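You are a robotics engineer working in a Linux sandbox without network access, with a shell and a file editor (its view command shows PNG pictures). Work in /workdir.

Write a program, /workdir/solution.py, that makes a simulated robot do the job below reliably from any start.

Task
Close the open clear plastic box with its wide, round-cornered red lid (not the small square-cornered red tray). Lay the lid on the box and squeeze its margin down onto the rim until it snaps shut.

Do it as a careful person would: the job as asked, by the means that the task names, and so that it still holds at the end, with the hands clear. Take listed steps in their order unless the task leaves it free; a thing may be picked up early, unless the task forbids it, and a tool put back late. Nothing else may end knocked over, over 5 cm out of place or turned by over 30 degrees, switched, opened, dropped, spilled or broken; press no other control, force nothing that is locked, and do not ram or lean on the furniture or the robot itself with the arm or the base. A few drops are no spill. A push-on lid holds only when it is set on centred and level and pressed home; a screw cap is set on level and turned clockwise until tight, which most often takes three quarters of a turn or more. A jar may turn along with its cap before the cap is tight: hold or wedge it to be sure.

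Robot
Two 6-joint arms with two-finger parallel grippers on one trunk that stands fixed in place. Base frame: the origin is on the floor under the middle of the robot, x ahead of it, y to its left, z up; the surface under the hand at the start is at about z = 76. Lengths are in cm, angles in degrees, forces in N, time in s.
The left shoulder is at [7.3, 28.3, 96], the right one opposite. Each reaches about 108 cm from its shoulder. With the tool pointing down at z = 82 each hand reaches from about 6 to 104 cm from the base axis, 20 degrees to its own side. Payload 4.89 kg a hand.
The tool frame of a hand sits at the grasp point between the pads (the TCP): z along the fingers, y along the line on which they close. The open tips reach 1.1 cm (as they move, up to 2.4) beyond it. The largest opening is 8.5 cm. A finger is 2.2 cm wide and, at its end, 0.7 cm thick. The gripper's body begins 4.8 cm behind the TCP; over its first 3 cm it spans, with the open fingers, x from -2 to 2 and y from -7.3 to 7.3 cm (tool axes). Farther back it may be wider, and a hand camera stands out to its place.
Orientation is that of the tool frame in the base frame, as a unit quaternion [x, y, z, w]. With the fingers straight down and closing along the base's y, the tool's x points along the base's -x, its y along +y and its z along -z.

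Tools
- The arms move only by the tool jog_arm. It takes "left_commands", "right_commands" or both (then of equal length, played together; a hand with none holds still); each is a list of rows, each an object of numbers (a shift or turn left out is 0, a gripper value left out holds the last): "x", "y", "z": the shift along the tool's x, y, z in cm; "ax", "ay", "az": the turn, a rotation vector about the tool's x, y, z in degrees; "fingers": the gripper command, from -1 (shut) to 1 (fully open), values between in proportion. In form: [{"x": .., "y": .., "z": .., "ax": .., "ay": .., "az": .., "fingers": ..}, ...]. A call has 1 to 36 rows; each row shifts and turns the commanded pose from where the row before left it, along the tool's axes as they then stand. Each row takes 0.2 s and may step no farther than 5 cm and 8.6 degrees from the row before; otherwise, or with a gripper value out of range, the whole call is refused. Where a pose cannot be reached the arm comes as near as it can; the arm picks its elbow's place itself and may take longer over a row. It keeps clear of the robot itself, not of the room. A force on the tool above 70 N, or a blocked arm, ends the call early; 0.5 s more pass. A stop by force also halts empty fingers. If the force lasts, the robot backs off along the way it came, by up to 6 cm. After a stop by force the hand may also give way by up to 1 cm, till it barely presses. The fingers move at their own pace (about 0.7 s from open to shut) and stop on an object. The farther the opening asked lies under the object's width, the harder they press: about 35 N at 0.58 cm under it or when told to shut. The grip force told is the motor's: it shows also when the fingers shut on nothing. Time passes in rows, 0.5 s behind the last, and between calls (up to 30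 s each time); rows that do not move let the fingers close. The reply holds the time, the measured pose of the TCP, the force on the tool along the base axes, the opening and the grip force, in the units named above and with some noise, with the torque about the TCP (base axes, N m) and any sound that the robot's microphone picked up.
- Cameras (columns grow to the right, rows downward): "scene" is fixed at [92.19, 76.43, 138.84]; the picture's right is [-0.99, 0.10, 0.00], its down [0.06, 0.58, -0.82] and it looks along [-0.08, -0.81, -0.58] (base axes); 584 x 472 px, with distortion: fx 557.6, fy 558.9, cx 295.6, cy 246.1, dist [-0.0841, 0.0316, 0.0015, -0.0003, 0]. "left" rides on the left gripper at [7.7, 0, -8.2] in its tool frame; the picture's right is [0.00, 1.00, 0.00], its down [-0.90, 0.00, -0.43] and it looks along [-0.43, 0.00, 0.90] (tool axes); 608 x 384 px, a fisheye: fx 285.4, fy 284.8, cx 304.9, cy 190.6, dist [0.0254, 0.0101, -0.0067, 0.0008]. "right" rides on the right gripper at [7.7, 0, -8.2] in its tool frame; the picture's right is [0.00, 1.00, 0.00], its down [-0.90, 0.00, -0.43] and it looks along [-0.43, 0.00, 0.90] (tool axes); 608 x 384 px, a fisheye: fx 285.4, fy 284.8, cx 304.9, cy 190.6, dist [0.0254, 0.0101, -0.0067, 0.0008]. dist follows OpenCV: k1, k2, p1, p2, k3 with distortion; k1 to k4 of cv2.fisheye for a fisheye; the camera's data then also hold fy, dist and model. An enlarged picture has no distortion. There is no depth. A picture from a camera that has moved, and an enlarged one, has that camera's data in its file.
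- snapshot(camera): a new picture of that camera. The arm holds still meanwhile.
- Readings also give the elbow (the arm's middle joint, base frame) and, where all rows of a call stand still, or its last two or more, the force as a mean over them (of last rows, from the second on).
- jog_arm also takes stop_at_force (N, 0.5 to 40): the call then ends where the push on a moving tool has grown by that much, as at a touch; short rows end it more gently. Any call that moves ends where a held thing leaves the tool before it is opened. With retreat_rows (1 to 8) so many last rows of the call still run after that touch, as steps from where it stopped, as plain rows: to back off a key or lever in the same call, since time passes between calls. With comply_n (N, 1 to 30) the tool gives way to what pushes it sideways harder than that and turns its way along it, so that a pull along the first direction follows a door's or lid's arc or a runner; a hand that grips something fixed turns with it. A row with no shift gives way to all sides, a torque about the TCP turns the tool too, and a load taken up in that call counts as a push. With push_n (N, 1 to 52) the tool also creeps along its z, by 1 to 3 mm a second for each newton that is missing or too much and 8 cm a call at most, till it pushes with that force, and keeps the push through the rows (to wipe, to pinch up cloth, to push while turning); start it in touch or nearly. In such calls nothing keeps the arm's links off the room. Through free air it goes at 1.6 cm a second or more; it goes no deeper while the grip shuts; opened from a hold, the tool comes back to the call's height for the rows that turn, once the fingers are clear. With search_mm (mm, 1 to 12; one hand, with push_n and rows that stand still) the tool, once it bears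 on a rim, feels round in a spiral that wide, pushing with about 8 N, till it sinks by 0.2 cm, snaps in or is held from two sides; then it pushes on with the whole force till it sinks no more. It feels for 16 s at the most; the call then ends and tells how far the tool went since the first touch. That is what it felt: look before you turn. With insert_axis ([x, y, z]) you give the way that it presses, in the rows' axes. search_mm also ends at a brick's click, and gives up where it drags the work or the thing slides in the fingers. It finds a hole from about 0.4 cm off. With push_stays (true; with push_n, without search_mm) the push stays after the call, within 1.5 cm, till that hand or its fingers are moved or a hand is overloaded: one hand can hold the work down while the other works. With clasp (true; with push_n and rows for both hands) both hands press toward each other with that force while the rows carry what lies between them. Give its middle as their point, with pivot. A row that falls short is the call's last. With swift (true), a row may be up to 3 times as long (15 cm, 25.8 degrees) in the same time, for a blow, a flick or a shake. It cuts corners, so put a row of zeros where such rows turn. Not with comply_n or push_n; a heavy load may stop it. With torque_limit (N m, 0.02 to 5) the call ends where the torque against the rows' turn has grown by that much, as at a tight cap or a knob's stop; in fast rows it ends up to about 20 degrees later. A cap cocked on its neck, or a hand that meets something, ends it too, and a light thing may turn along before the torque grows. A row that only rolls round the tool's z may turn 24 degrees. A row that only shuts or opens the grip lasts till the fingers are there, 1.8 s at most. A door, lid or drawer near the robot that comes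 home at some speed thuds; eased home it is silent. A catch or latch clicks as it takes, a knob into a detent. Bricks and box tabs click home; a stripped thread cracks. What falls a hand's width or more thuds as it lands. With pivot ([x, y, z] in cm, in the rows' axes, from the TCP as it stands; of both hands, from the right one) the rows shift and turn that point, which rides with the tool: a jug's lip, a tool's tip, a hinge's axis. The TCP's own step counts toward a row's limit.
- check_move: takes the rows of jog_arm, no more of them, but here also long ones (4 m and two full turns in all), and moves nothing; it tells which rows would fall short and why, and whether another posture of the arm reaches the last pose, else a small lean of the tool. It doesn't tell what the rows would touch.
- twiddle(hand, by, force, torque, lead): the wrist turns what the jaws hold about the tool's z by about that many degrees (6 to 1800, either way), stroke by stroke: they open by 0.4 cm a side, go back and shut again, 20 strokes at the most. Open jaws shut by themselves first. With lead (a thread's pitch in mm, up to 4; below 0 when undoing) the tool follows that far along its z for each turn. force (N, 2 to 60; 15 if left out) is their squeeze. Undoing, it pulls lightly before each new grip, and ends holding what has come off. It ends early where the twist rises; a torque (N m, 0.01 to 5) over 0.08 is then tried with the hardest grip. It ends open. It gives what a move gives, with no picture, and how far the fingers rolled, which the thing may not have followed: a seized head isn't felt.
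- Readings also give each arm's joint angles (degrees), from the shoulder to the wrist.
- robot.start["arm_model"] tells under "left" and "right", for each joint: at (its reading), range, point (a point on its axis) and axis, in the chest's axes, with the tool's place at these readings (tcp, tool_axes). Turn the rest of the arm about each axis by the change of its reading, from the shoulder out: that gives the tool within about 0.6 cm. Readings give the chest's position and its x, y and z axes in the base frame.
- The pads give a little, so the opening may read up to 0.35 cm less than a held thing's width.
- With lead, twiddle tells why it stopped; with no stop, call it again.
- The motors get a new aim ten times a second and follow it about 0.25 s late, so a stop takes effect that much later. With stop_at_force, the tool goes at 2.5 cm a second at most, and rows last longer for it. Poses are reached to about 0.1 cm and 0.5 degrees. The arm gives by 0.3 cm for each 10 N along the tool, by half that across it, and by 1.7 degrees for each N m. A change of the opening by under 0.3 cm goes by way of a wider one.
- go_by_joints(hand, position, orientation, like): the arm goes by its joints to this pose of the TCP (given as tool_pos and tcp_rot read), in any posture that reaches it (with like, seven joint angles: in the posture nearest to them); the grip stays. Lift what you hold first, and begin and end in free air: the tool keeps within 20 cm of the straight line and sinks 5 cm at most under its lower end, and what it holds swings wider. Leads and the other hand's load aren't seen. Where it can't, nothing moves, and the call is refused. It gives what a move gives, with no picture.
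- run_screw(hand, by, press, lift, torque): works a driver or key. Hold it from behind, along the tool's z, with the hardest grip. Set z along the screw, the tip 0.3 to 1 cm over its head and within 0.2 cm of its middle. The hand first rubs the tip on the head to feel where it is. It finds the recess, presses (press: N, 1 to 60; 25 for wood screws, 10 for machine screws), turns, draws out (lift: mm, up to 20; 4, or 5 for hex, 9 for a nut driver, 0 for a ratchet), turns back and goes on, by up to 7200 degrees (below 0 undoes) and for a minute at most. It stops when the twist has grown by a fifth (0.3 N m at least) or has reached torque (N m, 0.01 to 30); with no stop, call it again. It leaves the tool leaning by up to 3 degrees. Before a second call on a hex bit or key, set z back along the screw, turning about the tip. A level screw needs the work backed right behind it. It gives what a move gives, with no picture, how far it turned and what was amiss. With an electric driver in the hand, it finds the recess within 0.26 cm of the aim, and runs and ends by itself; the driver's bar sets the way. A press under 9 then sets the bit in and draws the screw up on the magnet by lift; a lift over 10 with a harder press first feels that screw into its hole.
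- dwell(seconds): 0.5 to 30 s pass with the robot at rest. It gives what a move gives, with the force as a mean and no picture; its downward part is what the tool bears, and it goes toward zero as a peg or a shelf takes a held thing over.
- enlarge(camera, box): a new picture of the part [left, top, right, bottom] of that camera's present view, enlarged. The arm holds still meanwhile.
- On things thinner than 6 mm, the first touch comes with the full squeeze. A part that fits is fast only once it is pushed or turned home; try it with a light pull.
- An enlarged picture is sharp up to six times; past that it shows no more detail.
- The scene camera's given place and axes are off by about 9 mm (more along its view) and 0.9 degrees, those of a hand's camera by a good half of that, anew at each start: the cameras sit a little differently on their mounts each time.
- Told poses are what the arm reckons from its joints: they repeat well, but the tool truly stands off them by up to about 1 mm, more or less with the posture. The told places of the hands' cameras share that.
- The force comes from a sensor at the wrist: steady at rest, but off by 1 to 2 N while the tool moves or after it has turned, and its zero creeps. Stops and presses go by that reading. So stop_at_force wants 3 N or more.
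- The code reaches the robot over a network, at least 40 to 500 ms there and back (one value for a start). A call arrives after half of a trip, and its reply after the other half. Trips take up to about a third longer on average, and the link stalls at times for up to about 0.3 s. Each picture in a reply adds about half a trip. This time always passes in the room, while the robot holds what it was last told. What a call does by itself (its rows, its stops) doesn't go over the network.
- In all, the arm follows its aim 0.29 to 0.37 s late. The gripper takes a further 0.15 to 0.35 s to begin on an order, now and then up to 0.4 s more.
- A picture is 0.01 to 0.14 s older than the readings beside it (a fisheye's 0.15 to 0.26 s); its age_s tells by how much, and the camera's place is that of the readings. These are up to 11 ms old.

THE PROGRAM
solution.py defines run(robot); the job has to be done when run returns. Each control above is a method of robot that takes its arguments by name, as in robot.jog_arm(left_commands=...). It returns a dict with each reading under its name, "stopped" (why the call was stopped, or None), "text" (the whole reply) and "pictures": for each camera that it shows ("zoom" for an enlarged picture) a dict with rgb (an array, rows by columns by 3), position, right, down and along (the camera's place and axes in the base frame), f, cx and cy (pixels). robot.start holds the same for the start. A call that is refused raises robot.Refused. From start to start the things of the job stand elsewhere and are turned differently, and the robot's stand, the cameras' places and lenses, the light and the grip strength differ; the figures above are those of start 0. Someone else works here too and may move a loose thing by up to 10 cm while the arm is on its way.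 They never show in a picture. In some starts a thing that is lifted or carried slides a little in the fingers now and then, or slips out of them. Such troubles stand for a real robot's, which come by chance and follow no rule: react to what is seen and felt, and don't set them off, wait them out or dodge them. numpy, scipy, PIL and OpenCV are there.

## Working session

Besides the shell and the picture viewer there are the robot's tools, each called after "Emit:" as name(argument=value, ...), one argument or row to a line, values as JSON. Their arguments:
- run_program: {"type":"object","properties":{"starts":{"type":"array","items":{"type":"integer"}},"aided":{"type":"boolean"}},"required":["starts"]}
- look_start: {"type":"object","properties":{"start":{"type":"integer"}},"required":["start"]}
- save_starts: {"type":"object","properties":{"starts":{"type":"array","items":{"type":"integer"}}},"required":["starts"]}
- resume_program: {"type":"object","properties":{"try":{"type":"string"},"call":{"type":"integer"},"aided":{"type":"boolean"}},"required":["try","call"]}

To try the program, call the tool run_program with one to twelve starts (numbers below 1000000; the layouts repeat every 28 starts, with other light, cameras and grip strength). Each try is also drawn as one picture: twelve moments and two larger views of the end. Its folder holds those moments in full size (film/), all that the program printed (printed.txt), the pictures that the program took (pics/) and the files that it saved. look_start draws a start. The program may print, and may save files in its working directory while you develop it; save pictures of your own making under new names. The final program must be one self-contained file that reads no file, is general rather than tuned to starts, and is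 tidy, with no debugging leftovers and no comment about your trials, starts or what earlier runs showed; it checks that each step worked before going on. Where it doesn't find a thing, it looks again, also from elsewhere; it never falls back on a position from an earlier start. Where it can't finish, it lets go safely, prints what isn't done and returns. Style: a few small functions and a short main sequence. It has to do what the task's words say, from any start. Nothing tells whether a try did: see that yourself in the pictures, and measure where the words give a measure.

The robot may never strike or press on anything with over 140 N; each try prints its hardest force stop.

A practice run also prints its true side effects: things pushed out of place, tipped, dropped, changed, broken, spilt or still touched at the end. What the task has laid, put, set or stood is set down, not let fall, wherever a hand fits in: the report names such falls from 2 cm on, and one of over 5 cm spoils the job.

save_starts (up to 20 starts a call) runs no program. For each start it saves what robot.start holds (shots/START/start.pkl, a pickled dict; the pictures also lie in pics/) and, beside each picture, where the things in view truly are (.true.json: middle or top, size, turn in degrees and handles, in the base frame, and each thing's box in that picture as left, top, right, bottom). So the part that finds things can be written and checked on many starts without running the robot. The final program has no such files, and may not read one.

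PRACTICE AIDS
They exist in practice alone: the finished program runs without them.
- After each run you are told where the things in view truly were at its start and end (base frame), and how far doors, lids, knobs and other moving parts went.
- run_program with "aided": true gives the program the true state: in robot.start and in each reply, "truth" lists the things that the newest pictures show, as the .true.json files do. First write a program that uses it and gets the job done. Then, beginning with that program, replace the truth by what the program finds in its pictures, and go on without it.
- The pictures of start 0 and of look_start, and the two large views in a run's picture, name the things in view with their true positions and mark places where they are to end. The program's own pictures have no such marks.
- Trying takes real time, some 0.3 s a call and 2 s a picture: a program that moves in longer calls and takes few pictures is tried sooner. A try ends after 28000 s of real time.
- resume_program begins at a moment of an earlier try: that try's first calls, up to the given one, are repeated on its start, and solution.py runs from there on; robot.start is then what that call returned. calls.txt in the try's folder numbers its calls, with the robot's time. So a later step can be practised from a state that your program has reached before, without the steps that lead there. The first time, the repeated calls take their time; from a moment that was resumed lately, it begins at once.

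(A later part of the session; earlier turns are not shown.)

View /workdir/my/scene12.png

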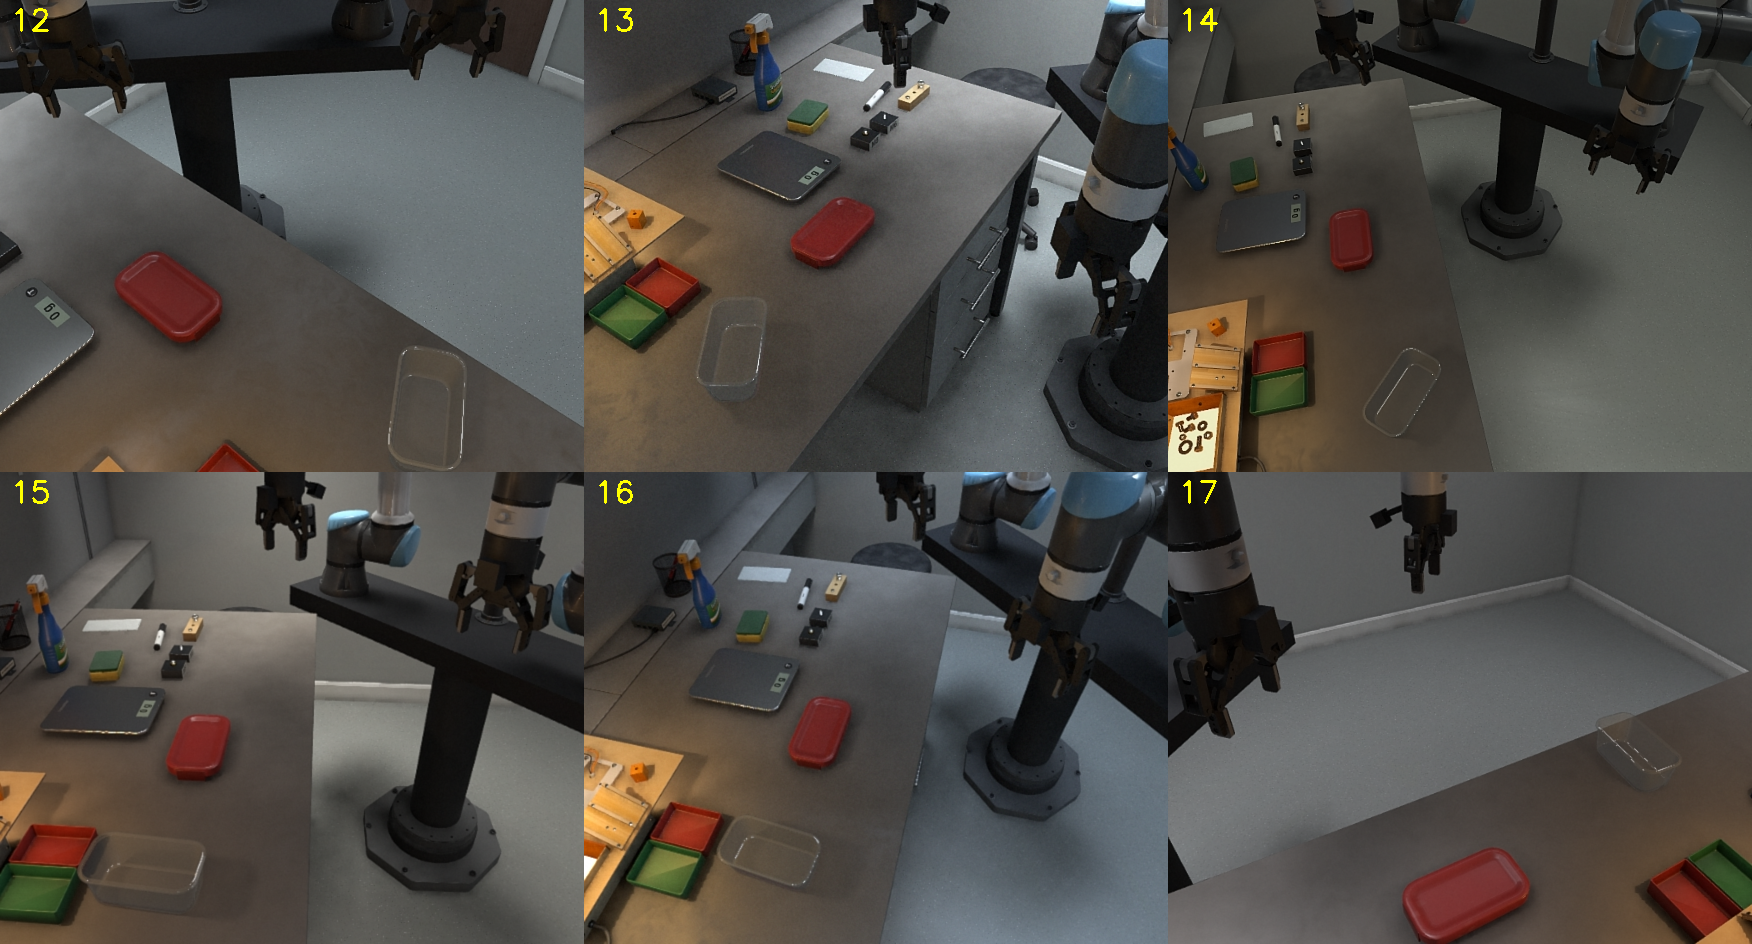

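View /workdir/my/scene24.png

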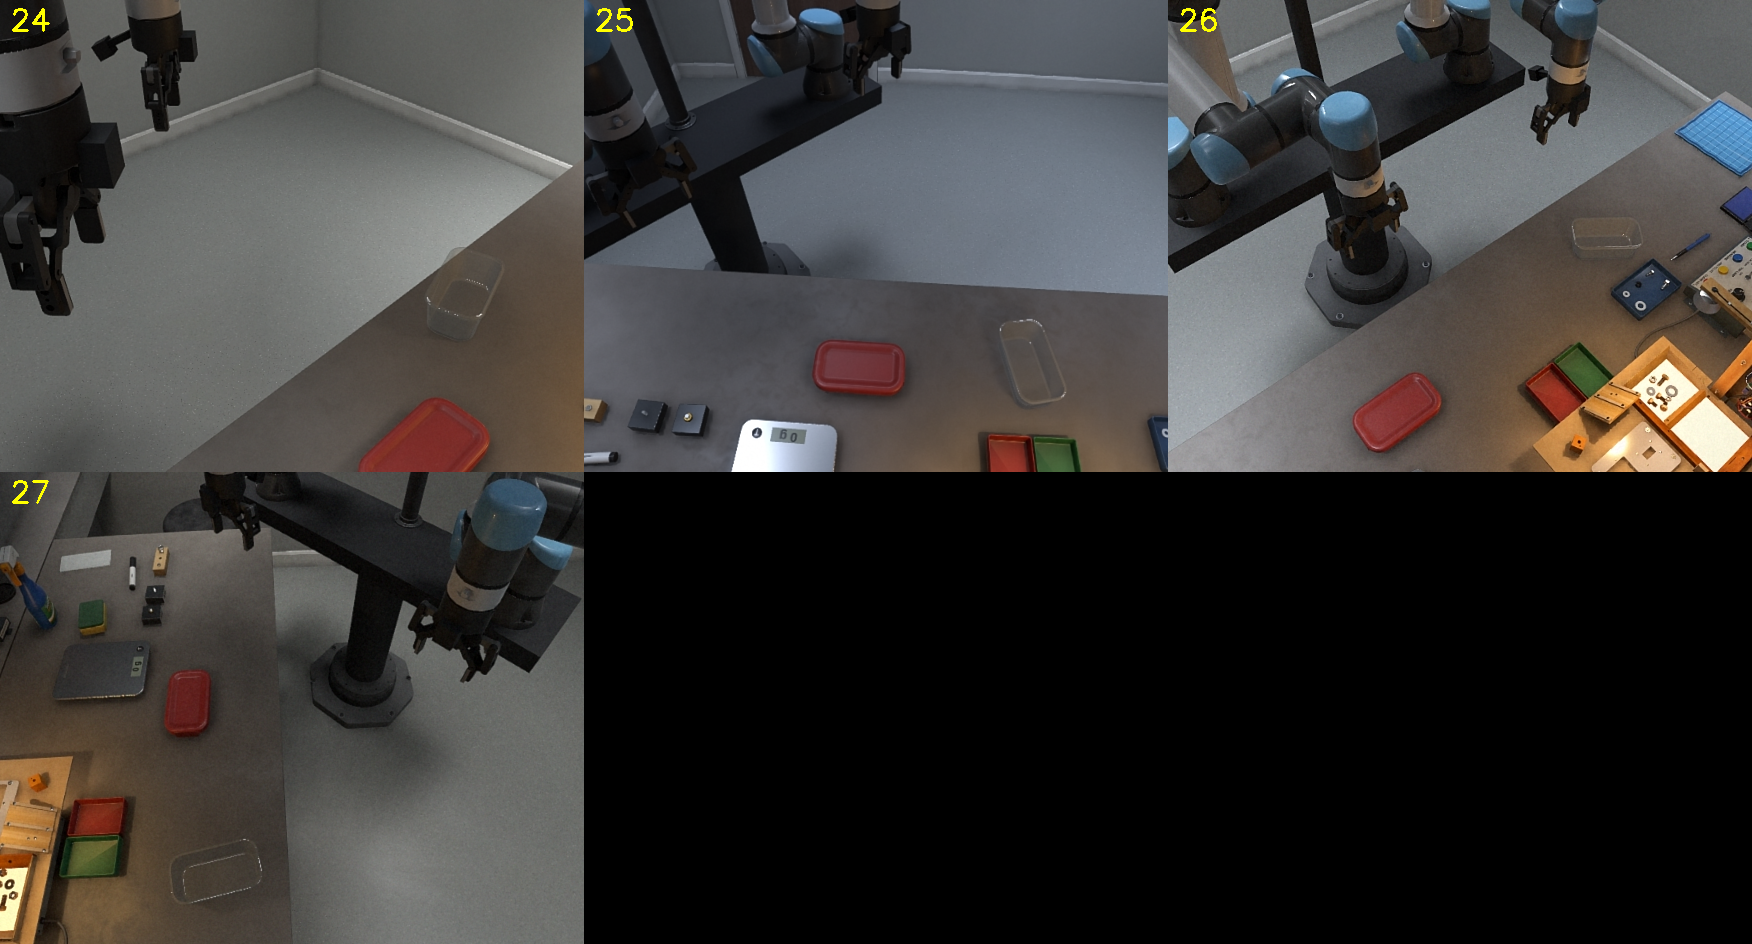

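```bash
cd /workdir && cat > lib0.py <<'EOF'
import numpy as np, cv2, pickle
from scipy.spatial.transform import Rotation as Rot, Slerp

class Arm:
    def __init__(s, robot):
        s.robot=robot; s.r=robot.start
    def pose(s,h):
        return np.array(s.r[h+'_tool_pos'],float), Rot.from_quat(s.r[h+'_tcp_rot'])
    def rows(s,p0,R0,p1,R1,step=4.5,turn=8.0,fingers=None,n=None):
        rv=(R0.inv()*R1).as_rotvec(degrees=True)
        n=n or max(1,int(np.ceil(max(np.linalg.norm(p1-p0)/step,np.linalg.norm(rv)/turn))))
        out=[];R=R0
        for i in range(n):
            d=R.inv().apply((p1-p0)/n)
            row=dict(zip(['x','y','z','ax','ay','az'],map(float,[*d,*(rv/n)])))
            if fingers is not None: row['fingers']=fingers
            out.append(row);R=R*Rot.from_rotvec(rv/n,degrees=True)
        return out
    def move(s,h,p,R=None,step=4.5,turn=8.0,fingers=None,**kw):
        p0,R0=s.pose(h)
        rows=s.rows(p0,R0,np.array(p,float),R or R0,step,turn,fingers)
        for i in range(0,len(rows),36):
            s.r=s.robot.jog_arm(**{h+'_commands':rows[i:i+36]},**kw)
            if s.r['stopped']: print('STOP',s.r['stopped']); break
        return s.r
def frame(z,x):
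    z=np.array(z,float);z/=np.linalg.norm(z);x=np.array(x,float);x-=z*(x@z);x/=np.linalg.norm(x)
    return Rot.from_matrix(np.c_[x,np.cross(z,x),z])
def truth(r,name):
    for t in r['truth']:
        if t['name']==name: return t
EOF
sed -i 's/R or R0/R0 if R is None else R/' lib0.py
cat lib0.py > solution.py; cat >> solution.py <<'EOF'
def run(robot):
    a=Arm(robot)
    print(robot.start['truth'])
    t=robot.start['truth']
    robot.enlarge(camera='scene',box=[235,200,335,280])
    robot.enlarge(camera='scene',box=[95,320,225,430])
    c=np.array([84.9,-11.3,77.8])
    # look from low at long side
    for d,dist,pitch in [((1,-1),17,35),((1,0),20,35),((1,1),20,35)]:
        d=np.array([*d,0.]);d/=np.linalg.norm(d)
        z=d*np.cos(np.radians(pitch))+np.array([0,0,-1])*np.sin(np.radians(pitch))
        R=frame(z,[0,0,-1])
        r=a.move('right',c-d*dist+[0,0,14],R)
        print(r['text'])
        r=a.move('right',c-d*dist+[0,0,8],R)
        r=robot.snapshot(camera='right')
        robot.enlarge(camera='right',box=[200,150,410,310])
        r=a.move('right',c-d*dist+[0,0,14],R)
EOF
```

```text
(no output)
```

Emit:
run_program(
  starts=[0],
  aided=true,
)

```text
start 0: the program ran to its end; ended at 15 s after 17 calls; force stops 0; side effects: none; picture: runs/003_start0/film.png
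truly, at the start (base frame, cm): lidded plastic box middle [105.6, 22.9, 79.0], turned 138.0 degrees; lid middle [84.9, -11.3, 77.8], turned -135.0 degrees; brass hex nut middle [72.8, -40.3, 78.5], turned -133.0 degrees
truly, at the end (base frame, cm): lidded plastic box middle [105.6, 22.9, 79.0], turned 138.0 degrees; flat digital scale tare button middle [82.7, -32.4, 77.9], slid to -0.0 (shut 0.0, open 0.2); brass hex nut middle [72.8, -40.3, 78.5], turned -133.0 degrees; M8 thread gauge middle [72.8, -40.3, 77.7], turned -133.0 degrees; lid middle [84.9, -11.3, 77.8], turned -135.0 degrees; M6 thread gauge middle [67.2, -45.9, 77.7], turned -136.0 degrees; flat digital scale middle [92.6, -34.6, 76.9], turned -135.0 degrees; bench sponge middle [84.2, -51.6, 77.6]; beech bolt stand middle [57.3, -55.9, 77.2], turned -135.0 degrees; marker pen middle [65.8, -58.7, 76.9], turned -127.0 degrees; glass cleaner bottle trigger middle [94.2, -58.8, 94.0], turned to -0.0 degrees (shut 0.0, open 20.0); glass cleaner bottle middle [92.6, -61.5, 87.2], turned -120.0 degrees
truly, parts that move: flat digital scale tare button slides from 0 (shut) to 2 (open) mm: -0 at the start, -0 to -0 on the way, -0 at the end; glass cleaner bottle trigger turns from 0 (shut) to 20 (open) degrees: -0 at the start, -0 to -0 on the way, -0 at the end; top tool pedestal drawer slides from 0 (shut) to 455 (open) mm: 0 at the start, 0 to 0 on the way, 0 at the end
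w': -135.0, 'tilt': 0, 'foot_top_z': [77.0, 78.7]}, {'name': 'brass hex nut', 'centre': [72.8, -40.3, 78.5], 'size': [1.5, 1.3, 0.6], 'yaw': -133.0, 'tilt': 0, 'foot_top_z': [78.2, 78.8]}]
time: 2.8
left_tool_pos: [69.85, 34.43, 105.27]
left_tcp_rot: [0.0, 1.0, 0.0, 0.0]
left_force: [0.1, 0.2, 0.2]
left_wrist_torque: [-0.02, -0.03, 0.01]
left_finger_gap: 8.51
left_gripper_force: 0.1
left_joint angles: [-5.2, 19.6, 0.0, 80.1, 99.6, 90.0, -5.2]
left_elbow: [20.21, 42.6, 136.0]
right_tool_pos: [72.8, 0.69, 91.81]
right_tcp_rot: [0.339, 0.82, -0.178, 0.425]
right_force: [4.0, -2.9, 2.3]
right_wrist_torque: [0.34, 0.59, -0.11]
right_finger_gap: 8.51
right_gripper_force: 0.0
right_joint angles: [37.1, 49.9, 0.0, 69.9, 130.7, 144.2, 76.4]
right_elbow: [31.5, -21.81, 123.3]
right joints allow a turn about the tool's z of: [100.0, -250.0]
chest position: [-0.02, 0.02, 96.0]
chest axes: [[1.0, 0.0001, 0.0], [-0.0001, 1.0, -0.0001], [0.0, 0.0001, 1.0]]
time: 7.5
left_tool_pos: [69.86, 34.37, 105.29]
left_tcp_rot: [0.0, 1.0, 0.0, 0.0]
left_force: [-0.1, 0.1, 0.3]
left_wrist_torque: [-0.02, -0.03, 0.02]
left_finger_gap: 8.51
left_gripper_force: 0.1
left_joint angles: [-5.2, 19.6, 0.0, 80.0, 99.6, 90.0, -5.2]
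left_elbow: [20.31, 42.61, 135.99]
right_tool_pos: [64.91, -11.28, 91.74]
right_tcp_rot: [0.003, 0.887, 0.002, 0.463]
right_force: [2.9, -0.5, -1.0]
right_wrist_torque: [0.0, 0.17, 0.05]
right_finger_gap: 8.51
right_gripper_force: 0.0
right_joint angles: [22.6, 32.4, 0.0, 118.5, 203.8, 108.3, 13.7]
right_elbow: [26.81, -32.6, 131.91]
right joints allow a turn about the tool's z of: [160.0, -180.0]
chest position: [-0.02, 0.0, 96.0]
chest axes: [[1.0, -0.0001, 0.0], [0.0001, 1.0, 0.0001], [0.0, -0.0001, 1.0]]
time: 12.3
left_tool_pos: [69.87, 34.37, 105.27]
left_tcp_rot: [0.0, 1.0, 0.0, 0.0]
left_force: [-0.4, -0.3, -0.4]
left_wrist_torque: [0.05, -0.08, 0.01]
left_finger_gap: 8.51
left_gripper_force: 0.1
left_joint angles: [-5.2, 19.6, 0.0, 80.0, 99.6, 90.0, -5.2]
left_elbow: [20.31, 42.61, 135.99]
right_tool_pos: [70.81, -25.46, 91.8]
right_tcp_rot: [-0.338, 0.819, 0.178, 0.428]
right_force: [0.3, 2.2, -4.7]
right_wrist_torque: [0.21, -0.35, -0.12]
right_finger_gap: 8.51
right_gripper_force: 0.0
right_joint angles: [-12.5, 29.4, 0.0, 119.5, 186.6, 46.1, -41.7]
right_elbow: [26.5, -45.82, 132.98]
right joints allow a turn about the tool's z of: [210.0, -130.0]
chest position: [-0.02, 0.0, 96.0]
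chest axes: [[1.0, -0.0001, 0.0], [0.0001, 1.0, 0.0], [0.0, 0.0, 1.0]]
```

```bash
cd /workdir && ls runs/003_start0 runs/003_start0/pics; cat > mont.py <<'EOF'
import sys,cv2,numpy as np
out=sys.argv[1];cols=int(sys.argv[2]);w=int(sys.argv[3]);fs=sys.argv[4:]
ims=[cv2.imread(f) for f in fs]
ims=[cv2.resize(i,(w,int(i.shape[0]*w/i.shape[1])),interpolation=cv2.INTER_AREA if w<i.shape[1] else cv2.INTER_CUBIC) for i in ims]
h=max(i.shape[0] for i in ims)
ims=[np.pad(i,((0,h-i.shape[0]),(0,0),(0,0))) for i in ims]
for i,f in zip(ims,fs): cv2.putText(i,'/'.join(x for x in f.split('/')[1:] if x!='pics'),(4,14),0,.45,(0,255,255),1)
while len(ims)%cols: ims.append(ims[0]*0)
cv2.imwrite(out,np.vstack([np.hstack(ims[i:i+cols]) for i in range(0,len(ims),cols)]))
EOF
python3 mont.py my/m.png 3 600 runs/003_start0/pics/*zoom*.png; cat runs/003_start0/calls.txt | cut -c1-150; cat runs/003_start0/pics/*zoom*.json | head -c 900
```

```text
runs/003_start0:
calls.txt
film
film.png
pics
printed.txt
solution.py

runs/003_start0/pics:
000_left.json
000_left.png
000_right.json
000_right.png
000_scene.json
000_scene.png
001_zoom.json
001_zoom.png
002_zoom.json
002_zoom.png
005_right.json
005_right.png
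006_zoom.json
006_zoom.png
011_right.json
011_right.png
012_zoom.json
012_zoom.png
017_right.json
017_right.png
018_zoom.json
018_zoom.png
1 0.1 s enlarge
2 0.2 s enlarge
3 2.8 s jog_arm
4 4.0 s jog_arm
5 4.0 s snapshot
6 4.2 s enlarge
7 5.6 s jog_arm
8 7.5 s jog_arm
9 8.9 s jog_arm
10 8.9 s snapshot
11 9.1 s enlarge
12 10.3 s jog_arm
13 12.3 s jog_arm
14 13.5 s jog_arm
15 13.6 s snapshot
16 13.7 s enlarge
17 15.0 s jog_arm
{"position": [92.19, 76.43, 138.84], "right": [-0.9949, 0.1012, 0.0], "down": [0.0585, 0.5755, -0.8157], "along": [-0.0825, -0.8115, -0.5785], "f": 3250.3, "cx": 353.9, "cy": 273.0, "age_s": 0.034}{"position": [92.19, 76.43, 138.84], "right": [-0.9949, 0.1012, 0.0], "down": [0.0585, 0.5755, -0.8157], "along": [-0.0825, -0.8115, -0.5785], "f": 2351.9, "cx": 871.6, "cy": -311.8, "age_s": 0.087}{"position": [64.97, 8.51, 84.13], "right": [0.7062, 0.708, -0.0014], "down": [0.1175, -0.1154, 0.9863], "along": [0.6981, -0.6967, -0.1647], "f": 746.9, "cx": 303.5, "cy": 186.3, "age_s": 0.222}{"position": [53.68, -11.31, 84.15], "right": [0.003, 1.0, -0.0021], "down": [0.1646, 0.0016, 0.9864], "along": [0.9864, -0.0034, -0.1646], "f": 746.9, "cx": 303.5, "cy": 186.3, "age_s": 0.211}{"position": [62.75, -33.33, 84.24], "right": [-0.7064, 0.7078, -0.004], "down": [0.1154, 0.1208, 0.986], "along": [0
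```

View /workdir/my/m.png

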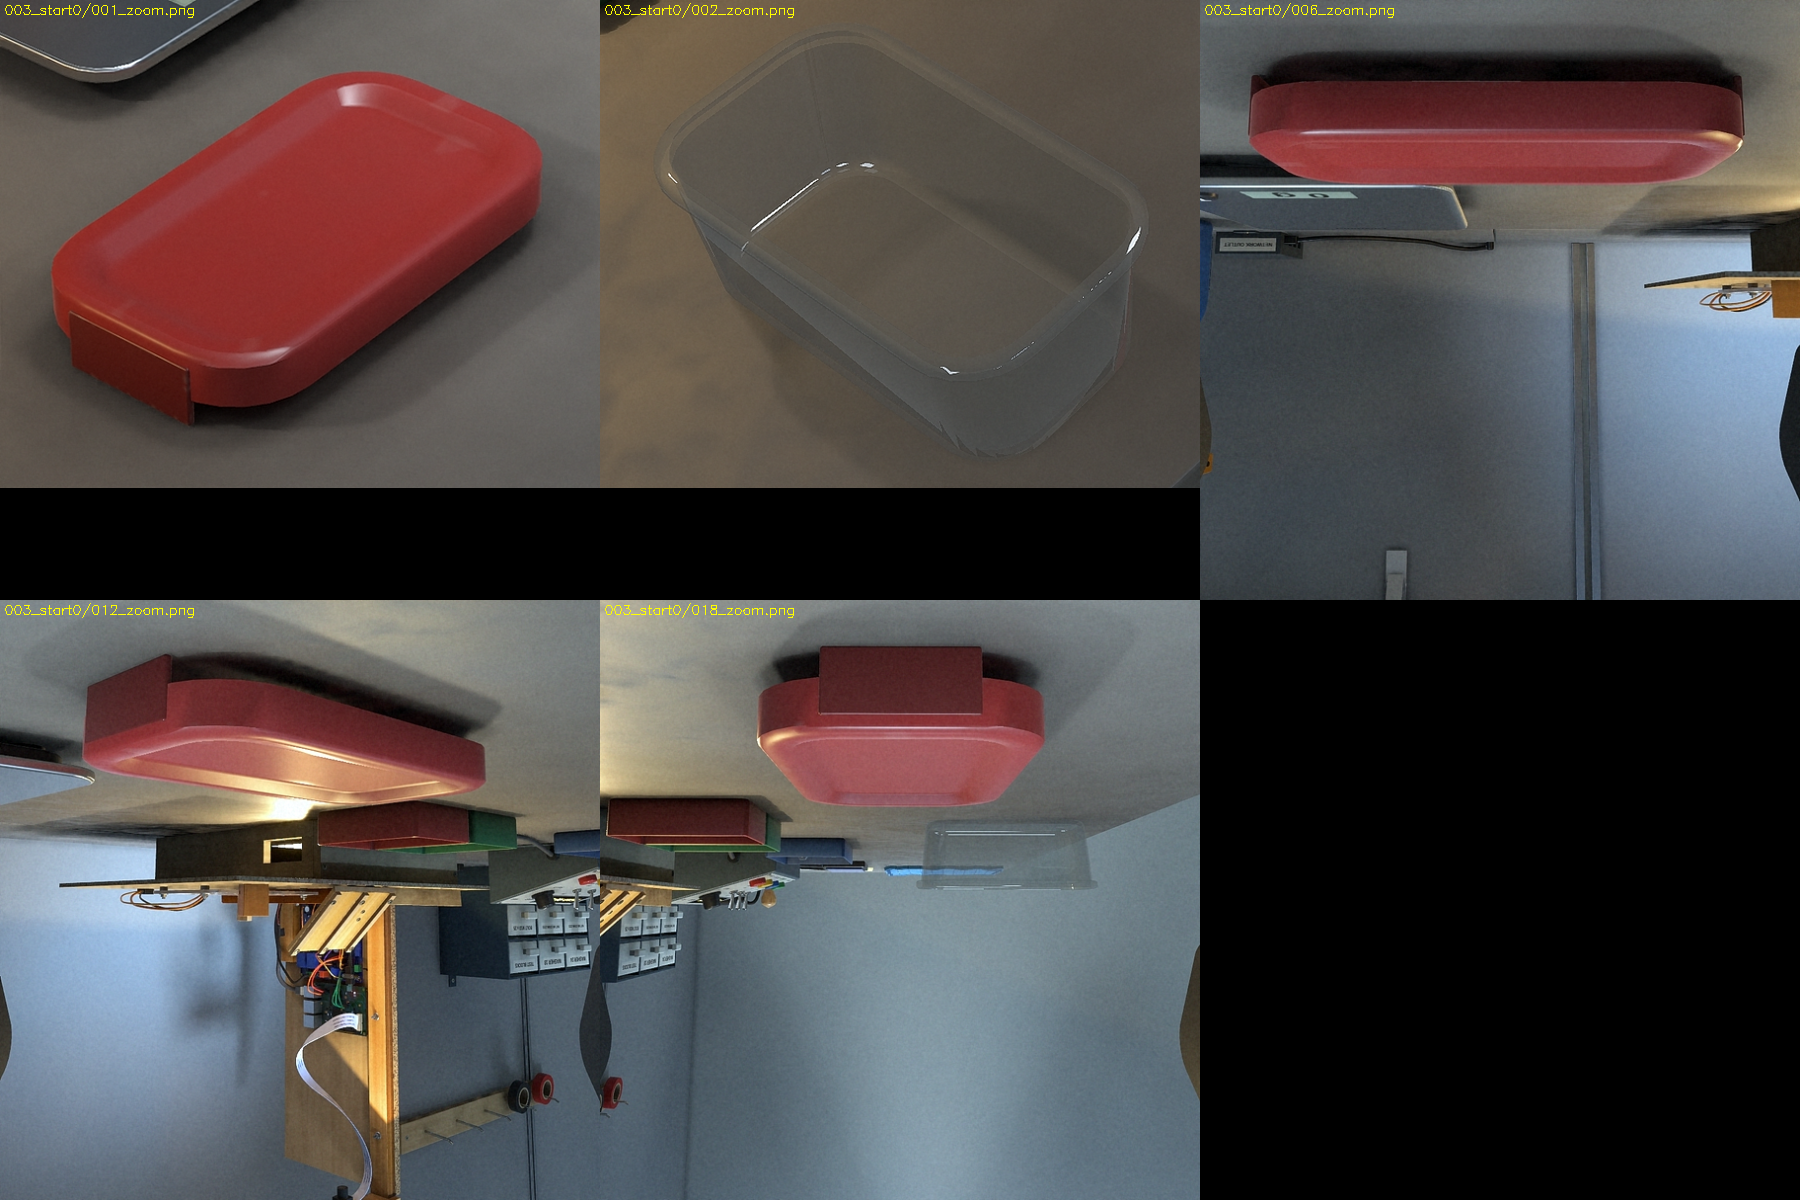

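```bash
cd /workdir && cat >> lib0.py <<'EOF'
def brief(r,h,tag=''):
    ex=[l for l in r['text'].split('\n') if not l.startswith(('left_','right_','chest','time','right joints','left joints'))]
    tr=[(t['name'][:6],t['centre'],t['yaw'],t['tilt']) for t in r.get('truth',[]) if t['name'].startswith('lid')]
    print(tag,r['time'],r[h+'_tool_pos'],'F',r[h+'_force'],'gap',r[h+'_finger_gap'],r[h+'_gripper_force'],ex,tr)
def grip(a,h,gap,n=3):
    a.r=a.robot.jog_arm(**{h+'_commands':[{'fingers':float(np.clip(gap/4.25-1,-1,1))}]+[{}]*n})
    return a.r
def proj(c,P):
    P=np.atleast_2d(P)-c['position']
    x,y,z=P@c['right'],P@c['down'],P@c['along']
    return np.c_[c['cx']+c['f']*x/z,c['cy']+c['f']*y/z]
def zoom(robot,P,half=14):
    c=robot.start['pictures']['scene'] if 'scene' in robot.start['pictures'] else robot.snapshot(camera='scene')['pictures']['scene']
    u,v=proj(c,P)[0];h=half*c['f']/np.linalg.norm(P-c['position'])
    return robot.enlarge(camera='scene',box=[int(max(0,u-h)),int(max(0,v-h)),int(min(583,u+h)),int(min(471,v+h))])
def unit(deg): return np.array([np.cos(np.radians(deg)),np.sin(np.radians(deg)),0])
Z=np.array([0,0,1.])
EOF
cat lib0.py > solution.py; cat >> solution.py <<'EOF'
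def run(robot):
    a=Arm(robot);h='right'
    c=np.array([84.9,-11.3,0]);u=unit(45);v=unit(135)
    R=frame(-Z,-u)
    a.move(h,c+Z*83,R,fingers=-1)
    for off in [0*u,-8*u,-12*u]:
        a.move(h,c+off+Z*82,R)
        r=a.move(h,c+off+Z*77.8,R,step=0.15,stop_at_force=4);brief(r,h,'probe')
        a.move(h,c+off+Z*82,R)
    grip(a,h,8.5)
    g=c-u*(8.5+1.1-0.2)
    a.move(h,g+Z*82,R)
    a.move(h,g+Z*78.5,R)
    brief(robot.snapshot(camera=h),h,'pre')
    for gap in [7,6,5.5,0]:
        brief(grip(a,h,gap),h,'grip')
    brief(robot.snapshot(camera=h),h,'gripped')
    zoom(robot,g+Z*78,8)
    a.move(h,g+Z*88,R)
    brief(robot.snapshot(camera=h),h,'lifted')
    zoom(robot,g+Z*88+u*6)
    b=np.array([84.1,6.2,0]);ub=unit(51);Rb=frame(-Z,-ub)
    a.move(h,b-ub*9.6+Z*88,Rb,step=3)
    brief(robot.snapshot(camera=h),h,'over')
    zoom(robot,b+Z*84)
EOF
```

```text
(no output)
```

Emit:
run_program(
  starts=[3],
  aided=true,
)

```text
start 3: the program crashed; ended at 29 s after 14 calls; force stops 0; side effects: none; picture: runs/004_start3/film.png
truly, at the start (base frame, cm): lidded plastic box middle [84.1, 6.2, 79.0], turned 51.0 degrees; brass hex nut middle [72.8, -40.3, 78.5], turned -133.0 degrees; M8 thread gauge middle [72.8, -40.3, 77.7], turned -133.0 degrees; flat digital scale tare button middle [82.7, -32.4, 77.9], slid to -0.0 (shut 0.0, open 0.2); M6 thread gauge middle [67.2, -45.9, 77.7], turned -136.0 degrees; lid middle [84.9, -11.3, 77.8], turned -135.0 degrees; thin hex bolt middle [59.6, -53.5, 77.8], turned -135.0 degrees; beech bolt stand middle [57.3, -55.9, 77.2], turned -135.0 degrees; flat digital scale middle [92.6, -34.6, 76.9], turned -135.0 degrees; thick hex bolt middle [54.9, -58.2, 78.2], turned -135.0 degrees;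 marker pen middle [65.8, -58.7, 76.9], turned -127.0 degrees; bench sponge middle [84.2, -51.6, 77.6]
truly, at the end (base frame, cm): lidded plastic box middle [84.1, 6.2, 79.0], turned 51.0 degrees; lid middle [84.9, -11.3, 77.8], turned -135.0 degrees; flat digital scale tare button middle [82.7, -32.4, 77.9], slid to -0.0 (shut 0.0, open 0.2); flat digital scale middle [92.6, -34.6, 76.9], turned -135.0 degrees; brass hex nut middle [72.8, -40.3, 78.5], turned -133.0 degrees; M8 thread gauge middle [72.8, -40.3, 77.7], turned -133.0 degrees; M6 thread gauge middle [67.2, -45.9, 77.7], turned -136.0 degrees; bench sponge middle [84.2, -51.6, 77.6]; red reject tray middle [115.4, -3.9, 77.4], turned -135.0 degrees; top tool pedestal drawer middle [61.7, -41.9, 50.3], slid to 0.0 (shut 0.0, open 45.5); marker pen middle [65.8, -58.7, 76.9], turned -127.0 degrees; beech bolt stand middle [57.3, -55.9, 77.2], turned -135.0 degrees
truly, parts that move: flat digital scale tare button slides from 0 (shut) to 2 (open) mm: -0 at the start, -0 to -0 on the way, -0 at the end; top tool pedestal drawer slides from 0 (shut) to 455 (open) mm: 0 at the start, 0 to 0 on the way, 0 at the end
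STOP stopped in row 12 (right hand): the force on the tool changed by as much as was asked; the commanded pose now lies on the row's line, as far along as the tool got
probe 7.1 [84.92, -11.31, 80.7] F [-0.1, 0.1, 0.1] gap 0.0 15.5 ["stopped in row 12 (right hand): the force on the tool changed by as much as was asked; the commanded pose now lies on the row's line, as far along as the tool got"] [('lidded', [84.1, 6.2, 79.0], 51.0, 0), ('lid', [84.9, -11.3, 77.8], -135.0, 0)]
STOP stopped in row 9 (right hand): the force on the tool changed by as much as was asked; the commanded pose now lies on the row's line, as far along as the tool got
probe 12.7 [79.26, -16.96, 81.06] F [-0.1, 0.3, 0.9] gap 0.0 18.6 ["stopped in row 9 (right hand): the force on the tool changed by as much as was asked; the commanded pose now lies on the row's line, as far along as the tool got"] [('lidded', [84.1, 6.2, 79.0], 51.0, 0), ('lid', [84.9, -11.3, 77.8], -135.0, 0)]
STOP stopped in row 27 (right hand): the force on the tool changed by as much as was asked; the commanded pose now lies on the row's line, as far along as the tool got
probe 21.6 [76.45, -19.74, 78.39] F [-0.5, -0.1, 0.9] gap 0.0 18.6 ["stopped in row 27 (right hand): the force on the tool changed by as much as was asked; the commanded pose now lies on the row's line, as far along as the tool got"] [('lidded', [84.1, 6.2, 79.0], 51.0, 0), ('lid', [84.9, -11.3, 77.8], -135.0, 0)]
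Traceback (most recent call last):
  File "solution.py", line 62, in run
    brief(robot.snapshot(camera=h),h,'pre')
    ~~~~~^^^^^^^^^^^^^^^^^^^^^^^^^^^^^^^^^^
  File "solution.py", line 35, in brief
    print(tag,r['time'],r[h+'_tool_pos'],'F',r[h+'_force'],'gap',r[h+'_finger_gap'],r[h+'_gripper_force'],ex,tr)
              ~^^^^^^^^
KeyError: 'time'
```

```bash
cd /workdir && python3 - <<'EOF'
import re
for f in ['lib0.py','solution.py']:
    s=open(f).read()
    s=s.replace("    print(tag,r['time']","    if 'time' not in r: print(tag,tr); return\n    print(tag,r['time']")
    s=s.replace("ex=[l for l","ex=[l[:110] for l").replace("print('STOP',s.r['stopped']); ","")
    s=s.replace("for off in [0*u,-8*u,-12*u]","for off in []")
    open(f,'w').write(s)
EOF
```

```text
(no output)
```

Emit:
run_program(
  starts=[3],
  aided=true,
)

```text
start 3: the program ran to its end; ended at 25 s after 17 calls; force stops 0; side effects: none; picture: runs/005_start3/film.png
truly, at the start (base frame, cm): lidded plastic box middle [84.1, 6.2, 79.0], turned 51.0 degrees; brass hex nut middle [72.8, -40.3, 78.5], turned -133.0 degrees; M8 thread gauge middle [72.8, -40.3, 77.7], turned -133.0 degrees; flat digital scale tare button middle [82.7, -32.4, 77.9], slid to -0.0 (shut 0.0, open 0.2); M6 thread gauge middle [67.2, -45.9, 77.7], turned -136.0 degrees; lid middle [84.9, -11.3, 77.8], turned -135.0 degrees; thin hex bolt middle [59.6, -53.5, 77.8], turned -135.0 degrees; beech bolt stand middle [57.3, -55.9, 77.2], turned -135.0 degrees; flat digital scale middle [92.6, -34.6, 76.9], turned -135.0 degrees; thick hex bolt middle [54.9, -58.2, 78.2], turned -135.0 degrees; marker pen middle [65.8, -58.7, 76.9], turned -127.0 degrees; bench sponge middle [84.2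, -51.6, 77.6]
truly, at the end (base frame, cm): lidded plastic box middle [84.1, 6.2, 79.0], turned 51.0 degrees; lid middle [85.8, -12.1, 77.8], turned -133.0 degrees; flat digital scale tare button middle [82.7, -32.4, 77.9], slid to -0.0 (shut 0.0, open 0.2); flat digital scale middle [92.6, -34.6, 76.9], turned -135.0 degrees; brass hex nut middle [72.8, -40.3, 78.5], turned -133.0 degrees; M8 thread gauge middle [72.8, -40.3, 77.7], turned -133.0 degrees; M6 thread gauge middle [67.2, -45.9, 77.7], turned -136.0 degrees; bench sponge middle [84.2, -51.6, 77.6]; red reject tray middle [115.4, -3.9, 77.4], turned -135.0 degrees; marker pen middle [65.8, -58.7, 76.9], turned -127.0 degrees; beech bolt stand middle [57.3, -55.9, 77.2], turned -135.0 degrees
truly, parts that move: flat digital scale tare button slides from 0 (shut) to 2 (open) mm: -0 at the start, -0 to -0 on the way, -0 at the end; top tool pedestal drawer slides from 0 (shut) to 455 (open) mm: 0 at the start, 0 to 0 on the way, 0 at the end
pre [('lidded', [84.1, 6.2, 79.0], 51.0, 0), ('lid', [84.9, -11.3, 77.8], -135.0, 0)]
grip 11.3 [78.25, -17.9, 78.47] F [-0.2, -1.5, -0.4] gap 7.03 0.1 [] [('lidded', [84.1, 6.2, 79.0], 51.0, 0), ('lid', [84.9, -11.3, 77.8], -135.0, 0)]
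grip 13.5 [78.25, -17.9, 78.47] F [0.0, -1.6, -0.7] gap 6.05 0.1 [] [('lidded', [84.1, 6.2, 79.0], 51.0, 0), ('lid', [84.9, -11.3, 77.8], -135.0, 0)]
grip 15.7 [78.25, -17.9, 78.47] F [0.1, -1.5, -0.9] gap 5.52 0.0 [] [('lidded', [84.1, 6.2, 79.0], 51.0, 0), ('lid', [84.9, -11.3, 77.8], -135.0, 0)]
grip 18.2 [78.25, -17.9, 78.48] F [-0.3, -1.3, -0.4] gap 5.01 24.9 [] [('lidded', [84.1, 6.2, 79.0], 51.0, 0), ('lid', [84.9, -11.3, 77.8], -135.0, 0)]
gripped [('lidded', [84.1, 6.2, 79.0], 51.0, 0), ('lid', [84.9, -11.3, 77.8], -135.0, 0)]
lifted [('lidded', [84.1, 6.2, 79.0], 51.0, 0), ('lid', [85.8, -12.1, 77.8], -133.0, 0)]
over [('lidded', [84.1, 6.2, 79.0], 51.0, 0), ('lid', [85.8, -12.1, 77.8], -133.0, 0)]
```

```bash
cd /workdir && python3 mont.py my/m.png 3 560 $(ls runs/005_start3/pics/*.png | grep -v 000_ | head -6)
```

```text
(no output)
```

View /workdir/my/m.png

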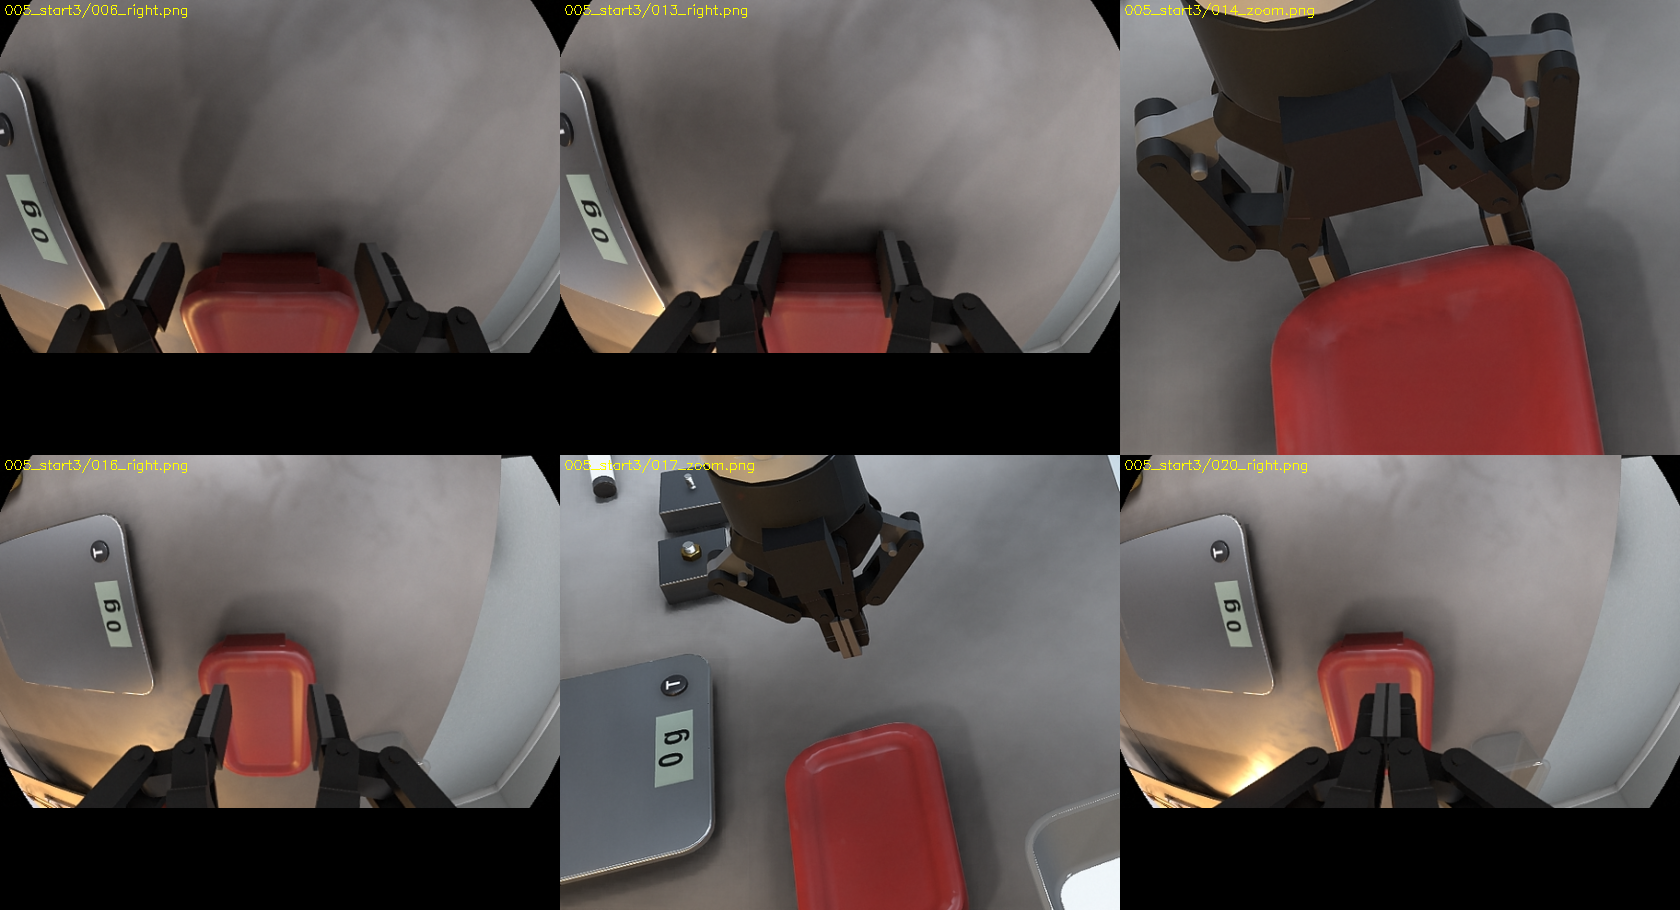

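```bash
cd /workdir && cat lib0.py > solution.py; cat >> solution.py <<'EOF'
def lidp(robot,h):
    t=truth(robot.snapshot(camera=h),'lid');y=t['yaw']+180
    return np.array([*t['centre'][:2],0]),unit(y),unit(y+90)
def run(robot):
    a=Arm(robot);h='right'
    for inn in [0.2,0.5]:
        c,u,v=lidp(robot,h)
        R=frame(-Z,-u)
        g=c-u*(8.5+1.1-inn)
        a.move(h,g+Z*83,R,fingers=1)
        a.move(h,g+Z*78.4,R)
        for gap in [6,0]:
            brief(grip(a,h,gap),h,'grip')
        for z in [79.4,81,85,81,78.4]:
            brief(a.move(h,g+Z*z,R,step=1),h,'lift')
        grip(a,h,8.5)
        a.move(h,g+Z*84,R)
    for mode in ['long','short']:
        c,u,v=lidp(robot,h)
        if mode=='long': R=frame(-Z,-u);g=c-v*4.2
        else: R=frame(-Z,v);g=c-u*7.9
        a.move(h,g+Z*84,R,fingers=-0.1)
        a.move(h,g+Z*80.78,R)
        for gap in [2,0]:
            brief(grip(a,h,gap),h,'grip '+mode)
        robot.snapshot(camera=h)
        for z in [81.8,84,80.8]:
            brief(a.move(h,g+Z*z,R,step=1),h,'lift')
        grip(a,h,4)
        a.move(h,g+Z*84,R)
EOF
```

```text
(no output)
```

Emit:
run_program(
  starts=[0],
  aided=true,
)

```text
start 0: the program ran to its end; ended at 62 s after 46 calls; force stops 0; side effects: none; picture: runs/006_start0/film.png
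truly, at the start (base frame, cm): lidded plastic box middle [105.6, 22.9, 79.0], turned 138.0 degrees; lid middle [84.9, -11.3, 77.8], turned -135.0 degrees; brass hex nut middle [72.8, -40.3, 78.5], turned -133.0 degrees
truly, at the end (base frame, cm): lidded plastic box middle [105.6, 22.9, 79.0], turned 138.0 degrees; lid middle [84.1, -10.6, 77.8], turned -134.0 degrees; flat digital scale tare button middle [82.7, -32.4, 77.9], slid to -0.0 (shut 0.0, open 0.2); flat digital scale middle [92.6, -34.6, 76.9], turned -135.0 degrees; brass hex nut middle [72.8, -40.3, 78.5], turned -133.0 degrees; M8 thread gauge middle [72.8, -40.3, 77.7], turned -133.0 degrees; M6 thread gauge middle [67.2, -45.9, 77.7], turned -136.0 degrees; bench sponge middle [84.2, -51.6, 77.6]; red reject tray middle [115.4, -3.9, 77.4], turned -135.0 degrees; small orange block middle [119.1, -15.5, 83.3], turned -107.0 degrees; thin hex bolt middle [59.6, -53.5, 77.8], turned -135.0 degrees
truly, parts that move: flat digital scale tare button slides from 0 (shut) to 2 (open) mm: -0 at the start, -0 to -0 on the way, -0 at the end; top tool pedestal drawer slides from 0 (shut) to 455 (open) mm: 0 at the start, 0 to 0 on the way, 0 at the end; glass cleaner bottle trigger turns from 0 (shut) to 20 (open) degrees: -0 at the start, -0 to -0 on the way, -0 at the end
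79.0], 138.0, 0), ('lid', [85.0, -11.4, 77.9], -135.0, 0)]
lift 24.9 [78.58, -17.75, 79.33] F [-1.4, 2.0, -3.4] gap 5.02 34.6 [] [('lidded', [105.6, 22.9, 79.0], 138.0, 0), ('lid', [85.0, -11.3, 78.7], -135.0, 0)]
lift 26.1 [78.56, -17.71, 81.03] F [-1.4, 1.9, -3.9] gap 5.02 34.8 [] [('lidded', [105.6, 22.9, 79.0], 138.0, 0), ('lid', [85.0, -11.2, 80.4], -135.0, 0)]
lift 27.6 [78.52, -17.73, 84.91] F [-1.1, 1.8, -3.4] gap 5.02 34.5 [] [('lidded', [105.6, 22.9, 79.0], 138.0, 0), ('lid', [84.9, -11.3, 84.3], -135.0, 0)]
lift 29.2 [78.63, -17.74, 81.08] F [-1.3, 1.7, -3.1] gap 5.02 34.3 [] [('lidded', [105.6, 22.9, 79.0], 138.0, 0), ('lid', [85.1, -11.3, 80.4], -135.0, 0)]
lift 30.5 [78.52, -17.75, 78.48] F [-1.5, 1.6, 0.3] gap 5.02 34.9 [] [('lidded', [105.6, 22.9, 79.0], 138.0, 0), ('lid', [85.0, -11.3, 77.9], -135.0, 0)]
grip long 38.3 [87.98, -14.27, 80.87] F [-1.3, 1.9, -3.1] gap 2.01 0.1 [] [('lidded', [105.6, 22.9, 79.0], 138.0, 0), ('lid', [85.0, -11.3, 77.8], -135.0, 0)]
grip long 40.2 [87.98, -14.27, 80.88] F [-1.9, 2.2, -2.9] gap 1.19 34.1 [] [('lidded', [105.6, 22.9, 79.0], 138.0, 0), ('lid', [84.9, -11.3, 77.8], -135.0, 0)]
lift 41.3 [87.96, -14.25, 81.79] F [-1.0, 1.9, -3.2] gap 0.2 1.6 [] [('lidded', [105.6, 22.9, 79.0], 138.0, 0), ('lid', [85.0, -11.4, 77.8], -135.0, 0)]
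lift 42.4 [87.98, -14.26, 82.17] F [-1.2, 1.6, -3.0] gap 0.0 28.6 ['stopped in row 3 (right hand): the held thing left the tool; the commanded pose is now the measured one'] [('lidded', [105.6, 22.9, 79.0], 138.0, 0), ('lid', [85.0, -11.4, 77.8], -135.0, 0)]
lift 43.5 [87.97, -14.28, 80.72] F [-1.0, 1.9, -2.0] gap 0.0 27.8 [] [('lidded', [105.6, 22.9, 79.0], 138.0, 0), ('lid', [85.0, -11.4, 78.3], -135.0, 12)]
grip short 53.1 [78.58, -16.32, 80.78] F [1.2, -1.8, 2.5] gap 2.01 0.0 [] [('lidded', [105.6, 22.9, 79.0], 138.0, 0), ('lid', [84.1, -10.6, 77.8], -134.0, 0)]
grip short 55.1 [78.57, -16.32, 80.79] F [1.2, -1.3, 2.2] gap 1.19 34.7 [] [('lidded', [105.6, 22.9, 79.0], 138.0, 0), ('lid', [84.1, -10.6, 77.8], -134.0, 0)]
lift 56.3 [78.68, -16.23, 81.81] F [1.8, -2.1, 1.7] gap 1.19 34.6 [] [('lidded', [105.6, 22.9, 79.0], 138.0, 0), ('lid', [84.2, -10.6, 78.8], -134.0, 0)]
lift 57.7 [78.59, -16.29, 83.96] F [1.4, -1.8, 2.0] gap 1.19 34.9 [] [('lidded', [105.6, 22.9, 79.0], 138.0, 0), ('lid', [84.0, -10.6, 80.9], -134.0, 1)]
lift 59.2 [78.58, -16.26, 80.79] F [0.8, -1.6, 3.3] gap 1.19 35.0 [] [('lidded', [105.6, 22.9, 79.0], 138.0, 0), ('lid', [84.1, -10.6, 77.8], -134.0, 0)]
```

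```bash
cd /workdir && head -10 runs/006_start0/printed.txt | sed "s/('lidded[^)]*)//"; python3 mont.py my/m.png 3 560 $(ls runs/006_start0/pics/*.png | grep -v 000_ | tail -3)
```

```text
grip 5.6 [78.21, -17.97, 78.37] F [-1.3, 1.5, -2.8] gap 6.04 0.1 [] [, ('lid', [84.9, -11.3, 77.8], -135.0, 0)]
grip 7.6 [78.21, -17.97, 78.37] F [-1.6, 1.8, -2.6] gap 5.02 34.8 [] [, ('lid', [84.9, -11.3, 77.8], -135.0, 0)]
lift 8.7 [78.21, -17.95, 79.39] F [-1.5, 2.1, -3.5] gap 5.02 34.7 [] [, ('lid', [84.9, -11.3, 78.8], -135.0, 0)]
lift 9.9 [78.27, -17.93, 81.03] F [-1.8, 2.4, -3.5] gap 5.02 34.6 [] [, ('lid', [85.0, -11.3, 80.5], -135.0, 0)]
lift 11.5 [78.26, -17.94, 84.91] F [-1.4, 1.8, -3.5] gap 5.02 34.2 [] [, ('lid', [84.9, -11.3, 84.3], -135.0, 0)]
lift 13.1 [78.24, -17.95, 81.05] F [-1.3, 2.0, -3.1] gap 5.02 34.2 [] [, ('lid', [84.9, -11.3, 80.5], -135.0, 0)]
lift 14.4 [78.27, -17.93, 78.44] F [-1.1, 1.8, -2.4] gap 5.02 34.5 [] [, ('lid', [85.0, -11.3, 77.9], -135.0, 0)]
grip 21.8 [78.58, -17.78, 78.48] F [-1.6, 1.7, -2.8] gap 6.04 0.1 [] [, ('lid', [85.0, -11.3, 77.8], -135.0, 0)]
grip 23.9 [78.57, -17.78, 78.5] F [-1.7, 1.4, 0.0] gap 5.02 34.8 [] [, ('lid', [85.0, -11.4, 77.9], -135.0, 0)]
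lift 24.9 [78.58, -17.75, 79.33] F [-1.4, 2.0, -3.4] gap 5.02 34.6 [] [, ('lid', [85.0, -11.3, 78.7], -135.0, 0)]
```

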